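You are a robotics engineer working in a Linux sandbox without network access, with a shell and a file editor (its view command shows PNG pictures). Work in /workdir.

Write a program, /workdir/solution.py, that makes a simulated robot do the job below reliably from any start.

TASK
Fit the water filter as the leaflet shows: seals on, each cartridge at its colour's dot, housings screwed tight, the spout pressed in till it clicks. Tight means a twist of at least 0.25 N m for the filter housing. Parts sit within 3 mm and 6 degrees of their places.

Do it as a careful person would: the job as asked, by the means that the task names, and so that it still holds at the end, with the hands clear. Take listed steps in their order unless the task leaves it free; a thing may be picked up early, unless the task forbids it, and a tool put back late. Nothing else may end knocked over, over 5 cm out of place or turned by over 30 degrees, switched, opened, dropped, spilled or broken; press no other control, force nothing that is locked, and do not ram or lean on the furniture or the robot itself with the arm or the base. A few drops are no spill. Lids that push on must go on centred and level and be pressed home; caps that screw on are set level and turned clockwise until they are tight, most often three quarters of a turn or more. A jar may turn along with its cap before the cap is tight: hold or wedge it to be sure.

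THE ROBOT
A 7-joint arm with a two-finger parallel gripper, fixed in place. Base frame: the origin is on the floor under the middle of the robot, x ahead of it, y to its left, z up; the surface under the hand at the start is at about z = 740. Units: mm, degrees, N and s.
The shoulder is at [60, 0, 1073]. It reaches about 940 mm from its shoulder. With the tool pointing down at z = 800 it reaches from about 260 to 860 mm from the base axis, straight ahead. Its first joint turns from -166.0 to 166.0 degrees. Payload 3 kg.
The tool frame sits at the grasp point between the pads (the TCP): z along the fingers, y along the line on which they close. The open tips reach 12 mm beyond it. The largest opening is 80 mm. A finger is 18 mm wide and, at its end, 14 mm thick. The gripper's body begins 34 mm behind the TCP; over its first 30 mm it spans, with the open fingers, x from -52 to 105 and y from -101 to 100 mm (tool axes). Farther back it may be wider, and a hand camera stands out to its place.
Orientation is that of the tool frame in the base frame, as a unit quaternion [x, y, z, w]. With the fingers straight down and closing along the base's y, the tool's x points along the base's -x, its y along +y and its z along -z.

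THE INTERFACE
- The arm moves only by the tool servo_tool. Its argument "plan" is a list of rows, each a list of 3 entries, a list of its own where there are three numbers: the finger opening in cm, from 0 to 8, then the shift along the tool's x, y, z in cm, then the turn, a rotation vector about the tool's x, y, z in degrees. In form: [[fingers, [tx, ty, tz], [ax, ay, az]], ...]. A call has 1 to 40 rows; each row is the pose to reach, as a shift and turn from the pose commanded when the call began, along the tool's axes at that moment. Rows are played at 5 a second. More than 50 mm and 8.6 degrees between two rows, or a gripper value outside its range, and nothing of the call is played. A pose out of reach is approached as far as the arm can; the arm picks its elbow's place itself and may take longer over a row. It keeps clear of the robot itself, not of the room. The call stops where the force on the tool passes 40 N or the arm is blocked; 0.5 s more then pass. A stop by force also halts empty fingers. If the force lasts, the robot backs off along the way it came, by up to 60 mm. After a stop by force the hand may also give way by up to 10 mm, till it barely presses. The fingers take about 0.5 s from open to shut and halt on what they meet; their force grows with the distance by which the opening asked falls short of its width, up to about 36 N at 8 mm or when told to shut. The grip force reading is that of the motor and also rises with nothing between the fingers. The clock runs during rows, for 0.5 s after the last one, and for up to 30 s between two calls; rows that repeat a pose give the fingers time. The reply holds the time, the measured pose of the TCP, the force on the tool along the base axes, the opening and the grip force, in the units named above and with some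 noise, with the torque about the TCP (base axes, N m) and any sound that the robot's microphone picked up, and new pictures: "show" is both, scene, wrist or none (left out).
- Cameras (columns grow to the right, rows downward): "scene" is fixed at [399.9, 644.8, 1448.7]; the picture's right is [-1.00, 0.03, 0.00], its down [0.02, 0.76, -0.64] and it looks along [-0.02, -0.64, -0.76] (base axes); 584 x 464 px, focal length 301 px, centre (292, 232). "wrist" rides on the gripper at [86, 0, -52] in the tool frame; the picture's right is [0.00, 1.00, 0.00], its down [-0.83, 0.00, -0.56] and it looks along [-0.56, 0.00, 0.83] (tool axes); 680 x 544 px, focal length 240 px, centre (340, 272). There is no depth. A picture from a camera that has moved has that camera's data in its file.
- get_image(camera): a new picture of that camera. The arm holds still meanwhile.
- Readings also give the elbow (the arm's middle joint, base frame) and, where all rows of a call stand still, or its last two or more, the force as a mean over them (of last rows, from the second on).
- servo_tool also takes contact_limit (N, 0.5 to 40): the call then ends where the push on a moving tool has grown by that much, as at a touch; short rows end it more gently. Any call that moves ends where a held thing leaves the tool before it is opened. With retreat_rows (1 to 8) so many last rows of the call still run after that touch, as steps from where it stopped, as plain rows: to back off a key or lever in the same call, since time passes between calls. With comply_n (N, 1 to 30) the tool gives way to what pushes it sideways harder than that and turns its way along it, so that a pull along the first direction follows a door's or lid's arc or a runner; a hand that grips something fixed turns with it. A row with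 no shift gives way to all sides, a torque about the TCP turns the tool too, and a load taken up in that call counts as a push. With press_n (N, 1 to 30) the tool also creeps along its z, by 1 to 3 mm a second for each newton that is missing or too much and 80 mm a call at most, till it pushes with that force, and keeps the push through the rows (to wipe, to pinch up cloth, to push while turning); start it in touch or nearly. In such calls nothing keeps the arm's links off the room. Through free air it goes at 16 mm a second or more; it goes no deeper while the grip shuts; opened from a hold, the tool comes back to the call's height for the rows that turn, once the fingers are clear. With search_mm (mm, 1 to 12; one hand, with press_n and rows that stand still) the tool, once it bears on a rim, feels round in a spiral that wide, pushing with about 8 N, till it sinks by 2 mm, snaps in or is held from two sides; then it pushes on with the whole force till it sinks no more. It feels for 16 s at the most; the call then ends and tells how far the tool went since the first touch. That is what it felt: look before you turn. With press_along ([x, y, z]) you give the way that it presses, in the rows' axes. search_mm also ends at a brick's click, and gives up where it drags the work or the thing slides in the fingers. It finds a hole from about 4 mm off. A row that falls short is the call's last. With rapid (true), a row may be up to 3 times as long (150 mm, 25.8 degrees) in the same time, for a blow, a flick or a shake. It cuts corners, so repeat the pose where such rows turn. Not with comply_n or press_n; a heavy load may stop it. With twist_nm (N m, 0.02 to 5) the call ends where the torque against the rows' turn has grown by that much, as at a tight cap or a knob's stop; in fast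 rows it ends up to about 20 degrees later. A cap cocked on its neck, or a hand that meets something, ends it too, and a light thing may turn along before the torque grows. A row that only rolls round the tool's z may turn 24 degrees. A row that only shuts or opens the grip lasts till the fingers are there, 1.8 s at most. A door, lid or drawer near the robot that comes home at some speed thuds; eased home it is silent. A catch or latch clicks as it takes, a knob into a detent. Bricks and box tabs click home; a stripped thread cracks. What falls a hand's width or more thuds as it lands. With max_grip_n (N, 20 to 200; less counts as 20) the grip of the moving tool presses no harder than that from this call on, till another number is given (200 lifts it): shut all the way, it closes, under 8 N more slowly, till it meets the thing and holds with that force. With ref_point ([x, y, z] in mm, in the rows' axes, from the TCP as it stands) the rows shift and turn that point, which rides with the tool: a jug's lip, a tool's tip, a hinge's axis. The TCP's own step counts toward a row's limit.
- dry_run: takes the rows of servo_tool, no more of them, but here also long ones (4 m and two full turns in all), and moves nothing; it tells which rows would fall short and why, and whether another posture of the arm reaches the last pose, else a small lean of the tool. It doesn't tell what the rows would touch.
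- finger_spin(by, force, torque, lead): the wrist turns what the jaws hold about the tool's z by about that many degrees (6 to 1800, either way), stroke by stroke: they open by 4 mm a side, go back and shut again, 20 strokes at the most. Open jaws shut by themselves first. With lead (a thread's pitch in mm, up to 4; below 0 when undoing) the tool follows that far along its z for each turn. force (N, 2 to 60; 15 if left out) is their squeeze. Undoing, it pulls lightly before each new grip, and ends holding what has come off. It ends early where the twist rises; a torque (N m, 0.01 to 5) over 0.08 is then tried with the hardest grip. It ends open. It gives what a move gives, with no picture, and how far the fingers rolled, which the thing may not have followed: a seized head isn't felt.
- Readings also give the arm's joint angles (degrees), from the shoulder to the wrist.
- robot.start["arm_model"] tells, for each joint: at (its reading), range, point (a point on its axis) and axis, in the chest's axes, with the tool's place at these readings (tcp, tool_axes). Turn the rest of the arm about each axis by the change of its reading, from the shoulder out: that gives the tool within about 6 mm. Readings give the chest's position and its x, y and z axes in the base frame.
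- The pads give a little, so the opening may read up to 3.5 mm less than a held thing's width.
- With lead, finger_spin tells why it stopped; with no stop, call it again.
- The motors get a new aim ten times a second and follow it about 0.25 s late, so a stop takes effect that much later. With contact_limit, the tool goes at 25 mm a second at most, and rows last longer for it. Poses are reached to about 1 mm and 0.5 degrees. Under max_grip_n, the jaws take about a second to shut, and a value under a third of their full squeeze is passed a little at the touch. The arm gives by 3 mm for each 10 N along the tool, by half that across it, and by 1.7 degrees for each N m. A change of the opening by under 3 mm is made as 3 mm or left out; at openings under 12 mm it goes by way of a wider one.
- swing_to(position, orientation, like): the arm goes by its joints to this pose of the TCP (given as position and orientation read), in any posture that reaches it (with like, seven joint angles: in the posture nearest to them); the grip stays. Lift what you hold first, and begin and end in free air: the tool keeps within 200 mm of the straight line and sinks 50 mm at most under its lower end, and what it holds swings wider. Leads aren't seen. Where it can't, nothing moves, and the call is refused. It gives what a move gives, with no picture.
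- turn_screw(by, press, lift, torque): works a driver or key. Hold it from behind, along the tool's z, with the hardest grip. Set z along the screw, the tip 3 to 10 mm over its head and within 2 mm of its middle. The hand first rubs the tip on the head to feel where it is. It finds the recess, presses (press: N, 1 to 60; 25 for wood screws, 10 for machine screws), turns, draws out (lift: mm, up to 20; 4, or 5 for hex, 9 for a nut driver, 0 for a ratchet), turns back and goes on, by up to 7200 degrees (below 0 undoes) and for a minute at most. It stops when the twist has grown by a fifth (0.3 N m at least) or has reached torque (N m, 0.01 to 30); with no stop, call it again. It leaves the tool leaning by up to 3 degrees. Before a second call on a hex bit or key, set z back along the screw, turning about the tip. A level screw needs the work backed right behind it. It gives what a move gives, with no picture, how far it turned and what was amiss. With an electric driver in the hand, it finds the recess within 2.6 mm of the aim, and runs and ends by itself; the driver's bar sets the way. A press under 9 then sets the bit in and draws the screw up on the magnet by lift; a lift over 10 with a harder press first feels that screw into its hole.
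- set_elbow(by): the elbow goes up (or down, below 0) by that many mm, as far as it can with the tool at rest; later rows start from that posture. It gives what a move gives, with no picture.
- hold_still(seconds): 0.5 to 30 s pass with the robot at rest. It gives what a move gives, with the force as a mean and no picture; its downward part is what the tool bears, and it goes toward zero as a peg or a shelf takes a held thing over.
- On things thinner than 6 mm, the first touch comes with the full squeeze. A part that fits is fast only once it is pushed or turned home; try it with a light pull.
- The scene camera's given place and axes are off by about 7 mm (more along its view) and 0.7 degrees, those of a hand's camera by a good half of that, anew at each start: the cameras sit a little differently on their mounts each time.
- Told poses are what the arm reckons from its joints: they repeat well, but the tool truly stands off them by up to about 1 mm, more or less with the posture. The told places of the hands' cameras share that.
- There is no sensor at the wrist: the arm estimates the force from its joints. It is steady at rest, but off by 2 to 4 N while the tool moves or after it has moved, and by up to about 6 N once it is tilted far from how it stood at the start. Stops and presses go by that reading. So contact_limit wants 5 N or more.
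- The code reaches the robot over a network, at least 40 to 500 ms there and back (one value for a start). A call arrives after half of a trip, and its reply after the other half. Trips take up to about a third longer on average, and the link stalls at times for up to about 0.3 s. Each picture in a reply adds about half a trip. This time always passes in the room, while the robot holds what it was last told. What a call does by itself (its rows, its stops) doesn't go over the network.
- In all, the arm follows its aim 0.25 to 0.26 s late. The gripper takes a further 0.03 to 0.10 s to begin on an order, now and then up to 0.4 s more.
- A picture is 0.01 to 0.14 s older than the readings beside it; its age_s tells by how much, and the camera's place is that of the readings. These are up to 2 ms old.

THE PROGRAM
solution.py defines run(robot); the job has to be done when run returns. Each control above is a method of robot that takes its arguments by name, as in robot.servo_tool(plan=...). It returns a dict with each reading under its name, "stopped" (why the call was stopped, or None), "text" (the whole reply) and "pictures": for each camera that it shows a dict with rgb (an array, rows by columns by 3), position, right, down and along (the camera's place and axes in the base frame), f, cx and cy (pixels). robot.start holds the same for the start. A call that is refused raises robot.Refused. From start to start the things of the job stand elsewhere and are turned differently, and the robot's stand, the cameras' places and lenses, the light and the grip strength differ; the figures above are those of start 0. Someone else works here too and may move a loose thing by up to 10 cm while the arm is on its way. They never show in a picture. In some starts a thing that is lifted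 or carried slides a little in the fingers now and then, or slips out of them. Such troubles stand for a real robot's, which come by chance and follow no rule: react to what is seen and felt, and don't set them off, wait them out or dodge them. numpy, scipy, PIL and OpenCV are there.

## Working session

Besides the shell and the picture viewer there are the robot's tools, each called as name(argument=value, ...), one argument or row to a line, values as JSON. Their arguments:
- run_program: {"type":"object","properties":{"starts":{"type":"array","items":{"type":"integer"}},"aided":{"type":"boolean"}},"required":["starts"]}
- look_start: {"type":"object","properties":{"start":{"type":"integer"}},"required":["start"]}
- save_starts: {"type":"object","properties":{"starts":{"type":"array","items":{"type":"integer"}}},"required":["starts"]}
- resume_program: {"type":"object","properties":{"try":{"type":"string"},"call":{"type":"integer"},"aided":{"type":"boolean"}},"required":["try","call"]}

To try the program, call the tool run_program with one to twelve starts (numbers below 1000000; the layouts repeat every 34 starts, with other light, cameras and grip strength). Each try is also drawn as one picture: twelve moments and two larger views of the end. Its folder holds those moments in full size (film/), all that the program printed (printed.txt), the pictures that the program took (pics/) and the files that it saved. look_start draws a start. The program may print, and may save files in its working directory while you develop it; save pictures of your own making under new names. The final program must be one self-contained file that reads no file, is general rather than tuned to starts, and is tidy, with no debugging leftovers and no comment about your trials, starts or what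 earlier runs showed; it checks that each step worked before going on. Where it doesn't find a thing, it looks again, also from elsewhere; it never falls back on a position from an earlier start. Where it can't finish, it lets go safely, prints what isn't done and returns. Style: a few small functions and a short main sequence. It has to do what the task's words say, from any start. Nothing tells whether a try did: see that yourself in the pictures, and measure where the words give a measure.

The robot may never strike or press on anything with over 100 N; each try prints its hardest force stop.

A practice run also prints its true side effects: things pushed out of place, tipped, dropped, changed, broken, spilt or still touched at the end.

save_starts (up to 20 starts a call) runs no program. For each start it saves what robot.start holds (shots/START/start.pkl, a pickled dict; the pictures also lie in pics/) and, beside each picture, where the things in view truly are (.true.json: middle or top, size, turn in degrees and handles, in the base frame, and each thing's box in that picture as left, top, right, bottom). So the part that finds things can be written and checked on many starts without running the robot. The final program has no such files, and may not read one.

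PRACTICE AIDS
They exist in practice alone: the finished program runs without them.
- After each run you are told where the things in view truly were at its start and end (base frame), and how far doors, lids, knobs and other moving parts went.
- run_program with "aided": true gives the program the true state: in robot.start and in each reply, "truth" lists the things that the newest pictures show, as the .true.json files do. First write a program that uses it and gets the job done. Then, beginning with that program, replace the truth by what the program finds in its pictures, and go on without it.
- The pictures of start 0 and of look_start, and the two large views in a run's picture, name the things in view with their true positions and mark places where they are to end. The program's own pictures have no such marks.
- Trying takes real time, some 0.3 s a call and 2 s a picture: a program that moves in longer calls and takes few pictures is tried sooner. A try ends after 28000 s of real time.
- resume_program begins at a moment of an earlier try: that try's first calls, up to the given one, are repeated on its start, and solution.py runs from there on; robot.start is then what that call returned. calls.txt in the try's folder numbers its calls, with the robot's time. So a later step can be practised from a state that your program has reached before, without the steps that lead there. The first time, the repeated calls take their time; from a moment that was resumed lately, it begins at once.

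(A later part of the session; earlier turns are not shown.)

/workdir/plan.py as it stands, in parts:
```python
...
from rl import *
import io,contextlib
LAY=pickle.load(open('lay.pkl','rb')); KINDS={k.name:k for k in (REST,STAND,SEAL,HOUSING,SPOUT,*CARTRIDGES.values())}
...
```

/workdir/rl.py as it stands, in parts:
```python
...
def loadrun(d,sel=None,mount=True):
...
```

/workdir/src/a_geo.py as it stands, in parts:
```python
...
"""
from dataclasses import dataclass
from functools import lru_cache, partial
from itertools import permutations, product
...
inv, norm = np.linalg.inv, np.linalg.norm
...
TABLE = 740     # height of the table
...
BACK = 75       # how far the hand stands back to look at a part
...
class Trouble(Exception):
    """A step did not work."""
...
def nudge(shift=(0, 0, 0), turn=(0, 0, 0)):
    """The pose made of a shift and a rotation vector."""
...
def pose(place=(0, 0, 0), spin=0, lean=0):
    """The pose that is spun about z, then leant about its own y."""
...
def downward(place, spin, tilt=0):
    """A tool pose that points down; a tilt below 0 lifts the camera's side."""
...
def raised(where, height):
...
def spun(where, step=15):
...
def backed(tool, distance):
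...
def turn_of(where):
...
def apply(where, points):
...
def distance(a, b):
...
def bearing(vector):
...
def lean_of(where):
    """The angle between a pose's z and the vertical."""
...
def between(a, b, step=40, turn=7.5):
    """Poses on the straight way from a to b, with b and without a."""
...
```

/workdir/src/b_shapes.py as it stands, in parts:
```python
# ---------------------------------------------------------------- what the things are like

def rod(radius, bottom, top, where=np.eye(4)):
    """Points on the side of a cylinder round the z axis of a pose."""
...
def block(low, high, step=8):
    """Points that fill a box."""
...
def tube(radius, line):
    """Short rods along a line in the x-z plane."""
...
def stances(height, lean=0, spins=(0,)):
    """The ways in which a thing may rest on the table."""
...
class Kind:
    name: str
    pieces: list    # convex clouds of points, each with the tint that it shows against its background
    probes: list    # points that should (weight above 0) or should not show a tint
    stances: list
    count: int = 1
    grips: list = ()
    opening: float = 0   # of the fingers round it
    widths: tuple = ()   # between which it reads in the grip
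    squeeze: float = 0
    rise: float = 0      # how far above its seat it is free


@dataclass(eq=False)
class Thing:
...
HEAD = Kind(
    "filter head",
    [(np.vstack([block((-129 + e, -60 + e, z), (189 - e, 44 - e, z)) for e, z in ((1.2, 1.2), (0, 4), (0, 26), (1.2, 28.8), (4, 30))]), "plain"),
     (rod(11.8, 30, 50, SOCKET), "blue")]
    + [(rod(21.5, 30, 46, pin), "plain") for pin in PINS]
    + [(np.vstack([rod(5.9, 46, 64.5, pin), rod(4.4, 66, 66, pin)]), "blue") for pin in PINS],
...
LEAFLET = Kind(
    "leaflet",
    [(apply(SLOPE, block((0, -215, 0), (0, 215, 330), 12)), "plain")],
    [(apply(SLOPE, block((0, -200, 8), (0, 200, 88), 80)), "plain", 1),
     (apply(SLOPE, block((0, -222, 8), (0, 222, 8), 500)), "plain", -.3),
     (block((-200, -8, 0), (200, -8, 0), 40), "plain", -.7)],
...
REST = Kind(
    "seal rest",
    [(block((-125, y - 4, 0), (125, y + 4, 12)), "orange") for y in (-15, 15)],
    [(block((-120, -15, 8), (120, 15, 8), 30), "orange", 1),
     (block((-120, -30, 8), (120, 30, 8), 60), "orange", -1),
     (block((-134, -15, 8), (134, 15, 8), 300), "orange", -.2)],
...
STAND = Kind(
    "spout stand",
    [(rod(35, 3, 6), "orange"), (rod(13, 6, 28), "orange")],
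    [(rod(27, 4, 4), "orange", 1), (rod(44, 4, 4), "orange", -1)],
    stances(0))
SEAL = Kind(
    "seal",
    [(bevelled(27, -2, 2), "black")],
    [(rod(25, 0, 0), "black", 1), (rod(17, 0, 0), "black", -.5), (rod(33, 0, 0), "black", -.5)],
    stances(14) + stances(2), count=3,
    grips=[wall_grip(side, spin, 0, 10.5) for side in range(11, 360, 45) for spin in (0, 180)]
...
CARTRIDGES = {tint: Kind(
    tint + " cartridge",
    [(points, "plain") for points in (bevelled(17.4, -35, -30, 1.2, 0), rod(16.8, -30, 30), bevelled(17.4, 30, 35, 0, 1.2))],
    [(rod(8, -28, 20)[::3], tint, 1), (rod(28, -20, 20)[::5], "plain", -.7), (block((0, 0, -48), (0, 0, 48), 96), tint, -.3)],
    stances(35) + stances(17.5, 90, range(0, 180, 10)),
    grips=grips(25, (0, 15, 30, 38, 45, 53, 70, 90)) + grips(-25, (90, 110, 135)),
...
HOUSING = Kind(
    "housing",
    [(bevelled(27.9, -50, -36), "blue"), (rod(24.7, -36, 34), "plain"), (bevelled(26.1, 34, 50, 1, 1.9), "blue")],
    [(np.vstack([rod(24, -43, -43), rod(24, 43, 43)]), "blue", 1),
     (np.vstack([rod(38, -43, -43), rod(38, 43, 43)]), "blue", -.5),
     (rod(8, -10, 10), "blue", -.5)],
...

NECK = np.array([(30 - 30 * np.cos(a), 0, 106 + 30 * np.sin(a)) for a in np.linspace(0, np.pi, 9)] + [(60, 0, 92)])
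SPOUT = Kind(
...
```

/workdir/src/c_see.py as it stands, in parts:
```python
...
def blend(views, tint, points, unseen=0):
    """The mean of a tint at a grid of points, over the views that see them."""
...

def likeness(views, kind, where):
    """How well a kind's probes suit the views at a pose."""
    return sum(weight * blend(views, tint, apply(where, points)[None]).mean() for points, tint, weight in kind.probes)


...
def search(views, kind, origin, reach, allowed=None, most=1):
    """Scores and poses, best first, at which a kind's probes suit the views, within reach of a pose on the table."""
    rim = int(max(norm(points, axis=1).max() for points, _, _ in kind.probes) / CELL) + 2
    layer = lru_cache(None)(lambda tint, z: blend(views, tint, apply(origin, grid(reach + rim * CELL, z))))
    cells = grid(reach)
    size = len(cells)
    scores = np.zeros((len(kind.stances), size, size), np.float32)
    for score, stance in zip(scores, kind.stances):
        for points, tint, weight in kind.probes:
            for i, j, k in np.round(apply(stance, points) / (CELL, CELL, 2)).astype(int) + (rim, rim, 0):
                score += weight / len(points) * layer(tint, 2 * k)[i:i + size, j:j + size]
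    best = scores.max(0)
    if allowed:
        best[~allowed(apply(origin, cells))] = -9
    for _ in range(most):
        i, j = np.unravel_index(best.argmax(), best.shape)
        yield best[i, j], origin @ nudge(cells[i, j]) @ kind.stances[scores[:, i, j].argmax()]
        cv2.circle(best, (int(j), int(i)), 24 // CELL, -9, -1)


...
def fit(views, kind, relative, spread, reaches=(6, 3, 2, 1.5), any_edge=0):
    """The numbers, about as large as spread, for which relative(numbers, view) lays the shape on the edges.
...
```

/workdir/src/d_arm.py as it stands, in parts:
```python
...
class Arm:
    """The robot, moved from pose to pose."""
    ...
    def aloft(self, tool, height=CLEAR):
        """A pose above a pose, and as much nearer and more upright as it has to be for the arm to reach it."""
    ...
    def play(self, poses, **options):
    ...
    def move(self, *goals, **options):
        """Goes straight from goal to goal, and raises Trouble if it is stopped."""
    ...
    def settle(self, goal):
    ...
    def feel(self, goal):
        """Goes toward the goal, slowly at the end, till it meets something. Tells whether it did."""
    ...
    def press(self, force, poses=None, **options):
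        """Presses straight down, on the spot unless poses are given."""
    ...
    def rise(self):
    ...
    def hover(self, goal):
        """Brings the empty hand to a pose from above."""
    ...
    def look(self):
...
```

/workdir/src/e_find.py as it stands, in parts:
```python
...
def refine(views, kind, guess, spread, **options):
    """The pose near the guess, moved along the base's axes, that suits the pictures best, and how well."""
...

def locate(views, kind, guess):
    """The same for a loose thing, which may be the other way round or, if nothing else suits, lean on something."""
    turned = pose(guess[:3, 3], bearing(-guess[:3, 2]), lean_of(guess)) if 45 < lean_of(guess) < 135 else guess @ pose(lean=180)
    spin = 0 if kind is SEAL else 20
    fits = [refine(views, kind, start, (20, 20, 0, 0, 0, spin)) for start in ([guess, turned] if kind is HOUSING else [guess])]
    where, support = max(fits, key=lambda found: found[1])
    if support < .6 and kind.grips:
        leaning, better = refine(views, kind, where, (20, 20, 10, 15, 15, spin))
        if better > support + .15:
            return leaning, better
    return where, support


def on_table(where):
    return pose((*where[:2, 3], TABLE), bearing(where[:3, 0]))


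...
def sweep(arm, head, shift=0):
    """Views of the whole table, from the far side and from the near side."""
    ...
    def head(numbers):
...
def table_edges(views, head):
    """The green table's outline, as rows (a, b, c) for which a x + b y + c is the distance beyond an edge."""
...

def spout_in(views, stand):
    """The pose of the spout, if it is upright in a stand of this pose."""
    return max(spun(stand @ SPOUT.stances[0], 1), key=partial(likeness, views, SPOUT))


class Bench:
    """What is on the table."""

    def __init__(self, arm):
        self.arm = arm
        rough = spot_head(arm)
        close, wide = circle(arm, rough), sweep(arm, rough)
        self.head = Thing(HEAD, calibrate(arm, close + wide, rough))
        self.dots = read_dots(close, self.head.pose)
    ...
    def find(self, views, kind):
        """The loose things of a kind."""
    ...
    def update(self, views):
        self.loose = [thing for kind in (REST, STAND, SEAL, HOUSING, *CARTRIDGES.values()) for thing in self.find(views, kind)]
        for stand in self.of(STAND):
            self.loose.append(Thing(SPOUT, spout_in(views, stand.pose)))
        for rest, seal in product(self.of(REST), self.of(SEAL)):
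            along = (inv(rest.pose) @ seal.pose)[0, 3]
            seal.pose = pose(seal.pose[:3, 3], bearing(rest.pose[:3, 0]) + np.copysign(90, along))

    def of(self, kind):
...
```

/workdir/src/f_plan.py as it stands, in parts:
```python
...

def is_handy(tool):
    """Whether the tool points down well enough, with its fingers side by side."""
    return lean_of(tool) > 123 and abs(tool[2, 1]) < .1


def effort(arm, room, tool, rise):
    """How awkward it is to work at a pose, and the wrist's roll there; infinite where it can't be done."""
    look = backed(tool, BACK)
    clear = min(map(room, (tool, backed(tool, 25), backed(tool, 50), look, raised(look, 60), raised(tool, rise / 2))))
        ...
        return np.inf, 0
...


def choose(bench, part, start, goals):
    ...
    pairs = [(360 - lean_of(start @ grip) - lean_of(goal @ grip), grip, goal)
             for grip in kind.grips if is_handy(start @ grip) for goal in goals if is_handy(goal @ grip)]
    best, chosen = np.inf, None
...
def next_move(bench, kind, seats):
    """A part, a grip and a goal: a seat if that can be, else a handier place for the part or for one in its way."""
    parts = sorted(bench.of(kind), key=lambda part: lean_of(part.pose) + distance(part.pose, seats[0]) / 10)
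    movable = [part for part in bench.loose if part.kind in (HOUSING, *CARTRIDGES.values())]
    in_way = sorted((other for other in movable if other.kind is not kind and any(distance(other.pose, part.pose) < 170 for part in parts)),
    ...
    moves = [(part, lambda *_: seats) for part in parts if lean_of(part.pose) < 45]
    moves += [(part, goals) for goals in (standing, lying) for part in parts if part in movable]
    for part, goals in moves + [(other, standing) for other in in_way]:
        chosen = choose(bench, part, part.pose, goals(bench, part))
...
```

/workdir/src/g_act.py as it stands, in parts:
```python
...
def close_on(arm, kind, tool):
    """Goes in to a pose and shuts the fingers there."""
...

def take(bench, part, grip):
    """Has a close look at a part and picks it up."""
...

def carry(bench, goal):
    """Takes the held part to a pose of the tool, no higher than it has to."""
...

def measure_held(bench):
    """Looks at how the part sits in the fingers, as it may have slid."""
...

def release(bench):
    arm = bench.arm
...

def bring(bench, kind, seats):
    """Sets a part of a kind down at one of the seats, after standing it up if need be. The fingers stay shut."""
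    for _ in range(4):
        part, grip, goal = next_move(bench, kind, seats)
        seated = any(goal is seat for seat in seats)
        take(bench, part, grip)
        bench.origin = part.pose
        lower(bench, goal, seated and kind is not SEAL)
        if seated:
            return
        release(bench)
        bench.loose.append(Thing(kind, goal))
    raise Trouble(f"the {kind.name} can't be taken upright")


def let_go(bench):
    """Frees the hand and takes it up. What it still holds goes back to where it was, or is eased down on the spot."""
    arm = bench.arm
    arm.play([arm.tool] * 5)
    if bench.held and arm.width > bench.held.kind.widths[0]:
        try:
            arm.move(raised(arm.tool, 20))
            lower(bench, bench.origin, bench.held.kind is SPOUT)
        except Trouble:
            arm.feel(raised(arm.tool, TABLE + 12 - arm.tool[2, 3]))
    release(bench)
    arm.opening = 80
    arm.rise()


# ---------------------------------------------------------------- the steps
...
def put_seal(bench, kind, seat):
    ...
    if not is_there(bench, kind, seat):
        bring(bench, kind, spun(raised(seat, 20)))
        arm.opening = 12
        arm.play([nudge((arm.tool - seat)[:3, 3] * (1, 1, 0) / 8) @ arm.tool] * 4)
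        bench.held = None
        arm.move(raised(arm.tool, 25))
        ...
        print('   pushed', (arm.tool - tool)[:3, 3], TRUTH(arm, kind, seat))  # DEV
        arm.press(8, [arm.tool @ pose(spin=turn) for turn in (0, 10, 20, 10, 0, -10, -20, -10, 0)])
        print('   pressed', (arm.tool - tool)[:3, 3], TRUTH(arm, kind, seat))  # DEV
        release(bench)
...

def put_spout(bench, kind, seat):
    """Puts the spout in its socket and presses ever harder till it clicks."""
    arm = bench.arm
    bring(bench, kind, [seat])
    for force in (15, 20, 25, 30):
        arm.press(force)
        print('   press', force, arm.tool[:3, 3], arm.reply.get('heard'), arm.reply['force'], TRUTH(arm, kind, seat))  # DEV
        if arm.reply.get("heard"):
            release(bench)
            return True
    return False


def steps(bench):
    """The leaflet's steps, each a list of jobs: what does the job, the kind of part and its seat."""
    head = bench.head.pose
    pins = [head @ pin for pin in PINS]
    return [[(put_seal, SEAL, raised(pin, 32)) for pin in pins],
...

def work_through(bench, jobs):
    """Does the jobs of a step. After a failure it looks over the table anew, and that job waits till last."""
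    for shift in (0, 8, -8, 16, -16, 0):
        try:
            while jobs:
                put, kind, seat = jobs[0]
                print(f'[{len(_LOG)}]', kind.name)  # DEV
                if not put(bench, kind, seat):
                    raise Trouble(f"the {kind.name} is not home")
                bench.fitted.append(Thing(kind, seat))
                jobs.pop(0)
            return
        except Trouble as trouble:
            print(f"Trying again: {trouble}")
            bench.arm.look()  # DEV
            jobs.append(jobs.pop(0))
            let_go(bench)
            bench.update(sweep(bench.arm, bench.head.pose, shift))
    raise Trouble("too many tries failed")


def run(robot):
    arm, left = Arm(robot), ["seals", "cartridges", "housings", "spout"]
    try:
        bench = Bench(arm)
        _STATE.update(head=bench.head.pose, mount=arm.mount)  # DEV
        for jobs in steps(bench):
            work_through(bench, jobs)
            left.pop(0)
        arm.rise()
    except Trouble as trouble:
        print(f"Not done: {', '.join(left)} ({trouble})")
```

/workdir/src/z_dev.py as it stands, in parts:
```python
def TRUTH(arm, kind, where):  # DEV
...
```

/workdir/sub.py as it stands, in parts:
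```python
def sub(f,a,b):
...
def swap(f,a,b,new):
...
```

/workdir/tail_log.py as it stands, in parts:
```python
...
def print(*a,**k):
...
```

View /workdir/v/a.png

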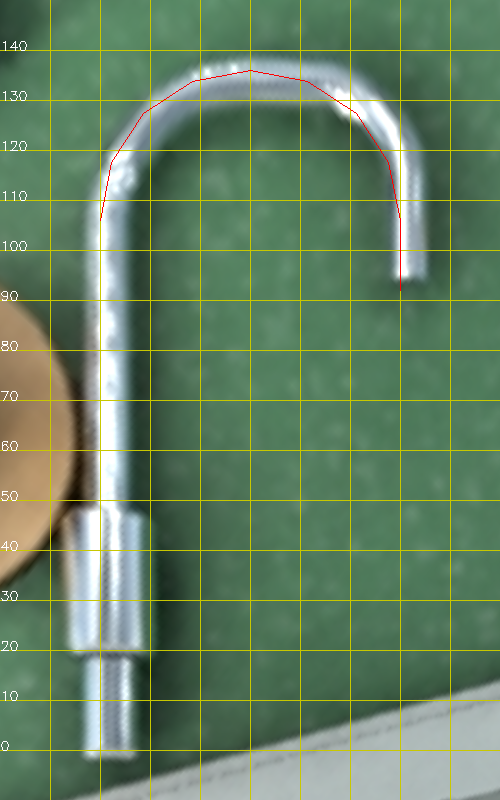

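```bash
cd /workdir && python - <<'EOF'
from sub import *
swap('b_shapes.py','NECK = np.array',None,'''NECK = np.array([(0, 0, 112), (4, 0, 121), (12, 0, 131.5), (21, 0, 136.5), (31, 0, 137),
                 (41, 0, 137), (52, 0, 132), (61, 0, 119), (61, 0, 97)])
NECK_FROM_ABOVE = [(np.vstack([NECK + (0, 2, 0), NECK - (0, 2, 0)]), "plain", 1),
                   (np.vstack([NECK + (0, 9, 0), NECK - (0, 9, 0)]), "plain", -1)]
SPOUT_LINE = np.vstack([block((0, 0, 5), (0, 0, 100), 16), NECK])
SPOUT = Kind(
    "spout",
    [(points, "plain") for points in [rod(5, 0, 20), rod(9, 20, 50), rod(4, 50, 112)] + tube(4, NECK)],
    [(SPOUT_LINE, "plain", 1),
     (np.vstack([(SPOUT_LINE - (30, 0, 70)) * (width, 1, height) + (30, 0, 70)
                 for width, height in ((.5, .8), (1.5, 1.2))]), "plain", -1)],
    stances(7, 1.3) + [stance @ pose(spin=face) for stance in stances(11.6, 93, range(0, 360, 4)) for face in (90, -90)],
    grips=[downward((12, 0, 129), spin, tilt) for spin in (0, 180) for tilt in (-10, 0, 10)]
    + [nudge((30, 0, 137), (roll, 0, 0)) @ downward((0, 0, 0), spin, tilt)
       for spin in (0, 180) for tilt in (-20, 0, 20) for roll in (-20, 20)]
    + [pose((0, 0, 95), spin) @ downward((np.copysign(9, -tilt), 0, 0), 0, tilt)
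       for spin in (90, -90) for tilt in (-55, -45, 45, 55)],
    opening=30, widths=(6, 11), squeeze=200, rise=35, slack=12)


''')
sub('b_shapes.py','''    rise: float = 0      # how far above its seat it is free
''','''    rise: float = 0      # how far above its seat it is free
    slack: float = 3     # how far short of its seat it may stop and yet be in
''')
sub('c_see.py','''def likeness(views, kind, where):
    """How well a kind's probes suit the views at a pose."""
    return sum(weight * blend(views, tint, apply(where, points)[None]).mean() for points, tint, weight in kind.probes)''',
'''def likeness(views, probes, where):
    """How well probes suit the views at a pose."""
    return sum(weight * blend(views, tint, apply(where, points)[None]).mean() for points, tint, weight in probes)''')
swap('e_find.py','def locate','def on_table','''def locate(views, kind, guess, **options):
    """The same for a loose thing, which may be the other way round or, if nothing else suits, lean on something."""
    lies = 45 < lean_of(guess) < 135
    turned = pose(guess[:3, 3], bearing(-guess[:3, 2]), lean_of(guess)) if lies else guess @ pose(lean=180)
    spin = 0 if kind is SEAL else 20
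    fits = [refine(views, kind, start, (20, 20, 0, 0, 0, spin), **options)
            for start in ([guess, turned] if kind is HOUSING else [guess])]
    where, support = max(fits, key=lambda found: found[1])
    if support < .6 and kind.grips:
        leaning, better = refine(views, kind, where, (20, 20, 10, 15, 15, spin), **options)
        if better > support + .15:
            return leaning, better
    return where, support


''')
swap('e_find.py','def spout_in','class Bench','''def spout_in(views, stand):
    """The pose of the spout if it is upright in a stand of this pose, and how well that suits the views."""
    ways = [(where, likeness(views, NECK_FROM_ABOVE, where)) for where in spun(stand @ SPOUT.stances[0], 1)]
    return max(ways, key=lambda way: way[1])


''')
sub('e_find.py','''        for stand in self.of(STAND):
            self.loose.append(Thing(SPOUT, spout_in(views, stand.pose)))
''','''        upright = [spout_in(views, stand.pose) for stand in self.of(STAND)]
        print('   spout in stand', [round(sure, 2) for _, sure in upright])  # DEV
        self.loose += [Thing(SPOUT, where) for where, sure in upright if sure > .2] or self.find(views, SPOUT)
''')
swap('f_plan.py','def is_handy','def effort','''def is_handy(where, grip):
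    """Whether the tool points down well enough and, on a lying part, has its fingers side by side."""
    tool = where @ grip
    return lean_of(tool) > 123 and (lean_of(where) < 45 or abs(tool[2, 1]) < .1)


''')
sub('f_plan.py','if is_handy(start @ grip) for goal in goals if is_handy(goal @ grip)]','if is_handy(start, grip) for goal in goals if is_handy(goal, grip)]')
sub('f_plan.py','''    moves += [(part, goals) for goals in (standing, lying) for part in parts if part in movable]
''','''    moves += [(part, standing) for part in parts if kind is not SEAL]
    moves += [(part, lying) for part in parts if part in movable]
''')
swap('g_act.py','def take','def carry','''def look_closely(bench, part, grip):
    """Brings the open hand over a part. Gives the part's exact pose, and whether it was seen there."""
    arm, above = bench.arm, backed(part.pose @ grip, BACK)
    arm.opening = 80
    if part.kind is SPOUT and lean_of(part.pose) < 45:
        arm.hover(arm.aloft(downward(part.pose[:3, 3], arm.bearing(above) + 135) @ nudge((-86, 0, 0))))
        views = [arm.look()]
        where, sure = spout_in(views, locate(views, STAND, bench.of(STAND)[0].pose)[0])
        arm.hover(above)
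        print('   spout', round(sure, 2))  # DEV
        return where, sure > .2
    arm.hover(above)
    where, support = locate([arm.look()], part.kind, part.pose, any_edge=.3)
    print('   support', round(support, 2))  # DEV
    return where, support > .5


def take(bench, part, grip):
    """Picks a part up."""
    arm, kind = bench.arm, part.kind
    where, seen = look_closely(bench, part, grip)
    print('   take', kind.name, where[:3, 3], 'moved', where[:3, 3] - part.pose[:3, 3], TRUTH(arm, kind, where))  # DEV
    if not seen or distance(where @ grip, part.pose @ grip) > 12 or where[:3, 2] @ part.pose[:3, 2] < .9:
        raise Trouble(f"the {kind.name} is not where it was")
    part.pose = where
    close_on(arm, kind, where @ grip)
    bench.loose.remove(part)
    missed = inv(arm.tool) @ where @ grip
    centred = nudge(missed[:3, 3] * (kind is not SEAL, 0, 1), turn_of(missed) * (0, 1, 0))
    bench.held, bench.origin = Thing(kind, centred @ inv(grip)), where
    arm.move(raised(arm.tool, kind.rise))


''')
swap('g_act.py','def measure_held','def release','''def measure_held(arm, held):
    """Looks at how a cartridge or a housing sits in the fingers, as it may have slid."""
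    def slid(numbers):
        return nudge(numbers[:3], numbers[3:]) @ held.pose

    numbers, support = fit([arm.look()], held.kind, lambda x, view: inv(view.camera) @ view.tool @ slid(x),
                           np.array([6, .7, 6, .7, 8, 1]), (30, 30, 20, 12, 7, 4, 2, 1.5), any_edge=.3)
    print('   held', numbers, round(support, 2), TRUTH(arm, held.kind, arm.tool @ slid(numbers)))  # DEV
    if support > .55:
        held.pose = slid(numbers)


def lower(bench, goal):
    """Carries the held part over a pose and sets it down there. If it bears on a rim, it is tried a little aside."""
    arm, held, kind = bench.arm, bench.held, bench.held.kind
    carry(bench, raised(goal, kind.rise) @ inv(held.pose))
    for along, across in ((0, 0), (2, 0), (-2, 0), (0, 2), (0, -2), (4, 0), (-4, 0)):
        if kind in CANS:
            measure_held(arm, held)
        if kind is SPOUT: arm.look()  # DEV
        tool = goal @ inv(held.pose)
        tool[:3, 3] += apply(pose(spin=bearing(tool[:3, 1])), (across, along, 0))
        arm.settle(raised(tool, kind.rise))
        arm.feel(raised(tool, -4))
        short = (arm.tool - tool)[2, 3]
        print('   lowered', (arm.tool - tool)[:3, 3], arm.reply['force'], TRUTH(arm, kind, arm.tool @ held.pose))  # DEV
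        if arm.width < kind.widths[0]:
            raise Trouble(f"the {kind.name} slipped out of the fingers")
        if short < kind.slack:
            return
        arm.move(raised(arm.tool, kind.rise - short))
    raise Trouble(f"the {kind.name} does not go down to its place")


''')
sub('b_shapes.py','''NECK = np.array(''','''CANS = (HOUSING, *CARTRIDGES.values())

NECK = np.array(''')
sub('f_plan.py','part.kind in (HOUSING, *CARTRIDGES.values())]','part.kind in CANS]')
sub('e_find.py','(REST, STAND, SEAL, HOUSING, *CARTRIDGES.values())','(REST, STAND, SEAL, *CANS)')
swap('g_act.py','def bring','# ------','''def bring(bench, kind, seats):
    """Sets a part of a kind down at one of the seats, after what other moves that takes. The fingers stay shut."""
    for _ in range(5):
        part, grip, goal = next_move(bench, kind, seats)
        take(bench, part, grip)
        lower(bench, goal)
        if any(goal is seat for seat in seats):
            return
        release(bench)
        bench.loose.append(Thing(part.kind, goal))
    raise Trouble(f"the {kind.name} can't be taken upright")


def let_go(bench):
    """Frees the hand and takes it up. What it still holds goes back to where it was, or is eased down on the spot."""
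    arm = bench.arm
    arm.play([arm.tool] * 5)
    if bench.held and arm.width > bench.held.kind.widths[0]:
        try:
            arm.move(raised(arm.tool, 20))
            lower(bench, bench.origin)
        except Trouble:
            arm.feel(raised(arm.tool, TABLE + 12 - arm.tool[2, 3]))
    if arm.opening < 80:
        release(bench)
    arm.opening = 80
    arm.rise()


''')
sub('g_act.py','''        bring(bench, kind, spun(raised(seat, 20)))
        arm.opening = 12
        arm.play([nudge((arm.tool - seat)[:3, 3] * (1, 1, 0) / 8) @ arm.tool] * 4)
''','''        bring(bench, kind, spun(raised(seat, 17)))
        arm.opening = 12
        arm.play([nudge((*(arm.tool - seat)[:2, 3] / 8, 1)) @ arm.tool] * 4)
''')
sub('g_act.py','''        arm.press(8, [arm.tool @ pose(spin=turn) for turn in (0, 10, 20, 10, 0, -10, -20, -10, 0)])
''','''        if distance(arm.tool, tool) > 2.5:
            arm.press(8, [arm.tool @ pose(spin=turn) for turn in (0, 10, 20, 10, 0, -10, -20, -10, 0)])
''')
swap('g_act.py','def put_spout','def steps','''def put_spout(bench, kind, seat):
    """Puts the spout in its socket and presses ever harder till it clicks."""
    arm = bench.arm
    bring(bench, kind, [seat])
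    for force in (15, 20, 25, 30, None):
        if force:
            arm.press(force)
        else:
            arm.play(between(arm.tool, raised(arm.tool, -8), .4))
        print('   press', force, arm.tool[:3, 3], arm.reply.get('heard'), arm.reply['force'], TRUTH(arm, kind, seat))  # DEV
        if arm.reply.get("heard"):
            release(bench)
            return True
    return False


''')
swap('g_act.py','def work_through',None,'''def work_through(bench, jobs):
    """Does the jobs of a step. After a failure it looks over the table anew, and that job waits till last."""
    for attempt, shift in enumerate((0, 0, 8, -8, 16, -16, 0, 8)):
        try:
            if attempt:
                let_go(bench)
                bench.update(sweep(bench.arm, bench.head.pose, shift))
            while jobs:
                put, kind, seat = jobs[0]
                print(f'[{len(_LOG)}]', kind.name)  # DEV
                if not put(bench, kind, seat):
                    raise Trouble(f"the {kind.name} is not home")
                bench.fitted.append(Thing(kind, seat))
                jobs.pop(0)
            return
        except Trouble as trouble:
            print(f"A try failed: {trouble}")
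            bench.arm.look()  # DEV
            jobs.append(jobs.pop(0))
    raise Trouble("too many tries failed")


def survey(arm):
    """What is on the table, looked for anew if the head is not made out."""
    for _ in range(2):
        with suppress(Trouble):
            return Bench(arm)
    return Bench(arm)


def run(robot):
    arm, bench, left = Arm(robot), None, ["seals", "cartridges", "housings", "spout"]
    try:
        bench = survey(arm)
        _STATE.update(head=bench.head.pose, mount=arm.mount)  # DEV
        for jobs in steps(bench):
            work_through(bench, jobs)
            left.pop(0)
    except Trouble as trouble:
        print(f"Not done: {', '.join(left)} ({trouble})")
    if bench:
        with suppress(Trouble):
            let_go(bench)


''')
sub('a_geo.py','from dataclasses','from contextlib import suppress\nfrom dataclasses')
sub('a_geo.py','lru_cache, partial','lru_cache')
EOF
sed -i 's/^import io,contextlib/import io,contextlib\nfrom functools import partial/; s/SEAL:19/SEAL:17/' plan.py
cat > t43.py <<'EOF'
from t10 import *
L,V=loadrun('runs/019_start5',lambda k,n,N:k>=N-6 or n in (544,551) or 16<=n<=26)
for name,W in (('first',V[:6]),('last',V[-6:])):
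    b=Bench.__new__(Bench); H=L['state']['head']; b.head=Thing(HEAD,H); b.edges=table_edges(W,H); b.leaflet=Thing(LEAFLET, next(search(W, LEAFLET, H @ nudge((0, 240, 0)), 160))[1]); b.fitted=[]
    t0=time.time(); b.update(W); print(time.time()-t0)
    for p in b.of(SPOUT):
        print(apply(p.pose,(28,0,70.5)),lean_of(p.pose),bearing(p.pose[:3,2]))
        if name=='last':
            print(locate(W,SPOUT,p.pose)[1])
            for v in V[6:8]:
                w,s=locate([v],SPOUT,p.pose,any_edge=.3); print(apply(w,(28,0,70.5)),s,lean_of(w),bearing(w[:3,2]))
                w,s=locate([v],SPOUT,nudge((-40,-90,0))@p.pose,any_edge=.3); print('absent',s)
EOF
export OMP_NUM_THREADS=1 OPENBLAS_NUM_THREADS=1; timeout 200 python t43.py; timeout 300 python plan.py 3 | sed 's/spo //g' | tr '\n' ' '
```

```text
   spout in stand [np.float32(0.4)]
11.134110450744629
[ 799.63 -144.03  816.85] 1.3000000000002203 -83.61303210973095
   spout in stand [np.float32(0.2)]
10.019850254058838
[ 806.96 -180.71  747.91] 93.0 -166.42948534782212
0.45076923076923076
[ 808.19 -181.1   747.91] 0.6266666666666667 93.0 -166.59788652172358
absent 0.0
[ 807.67 -181.12  747.91] 0.5463414634146342 93.0 -167.437328843452
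absent 0.0
0 |7 1/0/90 0/0/356 0s 1 |7 1/0/119 0/0/6 0s 2 |6 1/0/67 0/0/346 0s 3 |7 1/0/77 0/0/346 0s 4 |26 20/20/105 20/20/29 0s 5 |6 1/0/107 0/0/10 0s 6 |7 1/0/103 0/0/356 0s 7 |5 1/0/67 0/0/356 0s 8 |7 1/0/102 0/0/356 0s 9 |7 1/0/92 0/0/347 0s 10 |7 1/0/94 0/0/356 0s 11 |7 1/0/78 0/0/346 0s 12 |6 1/0/75 0/0/356 0s 13 |7 1/0/82 0/0/347 0s 14 |6 1/0/95 0/0/1 0s 15 |6 1/0/108 0/0/16 0s 16 |6 1/0/96 0/0/6 0s 17 |6 1/0/94 0/0/1 0s 18 |6 1/0/98 0/0/6 0s 19 |6 1/0/71 0/0/356 0s 20 |7 1/0/97 0/0/356 0s 21 |7 1/0/92 0/0/356 0s 22 |7 1/0/93 0/0/356 0s 23 |7 1/0/80 0/0/346 0s 24 |6 1/0/83 0/0/356 0s 25 |6 1/0/54 0/0/342 0s 26 |7 1/0/77 0/0/342 0s 27 |7 1/0/84 0/0/346 0s 28 |8 1/0/114 0/0/356 0s 29 |6 1/0/87 0/0/356 0s 30 |32 20/20/108 19/20/21 0s 31 |7 1/0/85 0/0/346 0s 32 |7 1/0/93 0/0/356 0s 33 |5 1/0/93 0/0/16 0s 
```

```bash
cd /workdir && ls && cat build.sh && wc -l src/*.py && ./build.sh && wc -l solution.py
```

```text
__pycache__
ba.py
build.sh
cs.py
cs2.py
dev.py
ev.py
geo1.py
geo2.py
geo3.py
inst.py
lay.pkl
lay.py
lib0.py
mklay.py
mont.py
pics
plan.py
recal.py
rl.py
runs
shots
solution.py
src
st.py
start0
sub.py
t1.py
t10.py
t11.py
t12.py
t13.py
t14.py
t2.py
t20.py
t21.py
t22.py
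t23.py
t24.py
t25.py
t26.py
t27.py
t28.py
t3.py
t30.py
t31.py
t32.py
t33.py
t34.py
t35.py
t36.py
t37.py
t38.py
t39.py
t4.py
t40.py
t41.py
t42.py
t43.py
t5.py
t6.py
t7.py
t8.py
t9.py
tail_log.py
v
x_head.npy
x_stick.py
x_survey.py
#!/bin/bash
# build.sh [experiment files]
cd /workdir; cat src/*.py "$@" tail_log.py > solution.py; python -m py_compile solution.py
   89 src/a_geo.py
  153 src/b_shapes.py
  177 src/c_see.py
  132 src/d_arm.py
  147 src/e_find.py
  113 src/f_plan.py
  277 src/g_act.py
    8 src/z_dev.py
 1096 total
1124 solution.py
```

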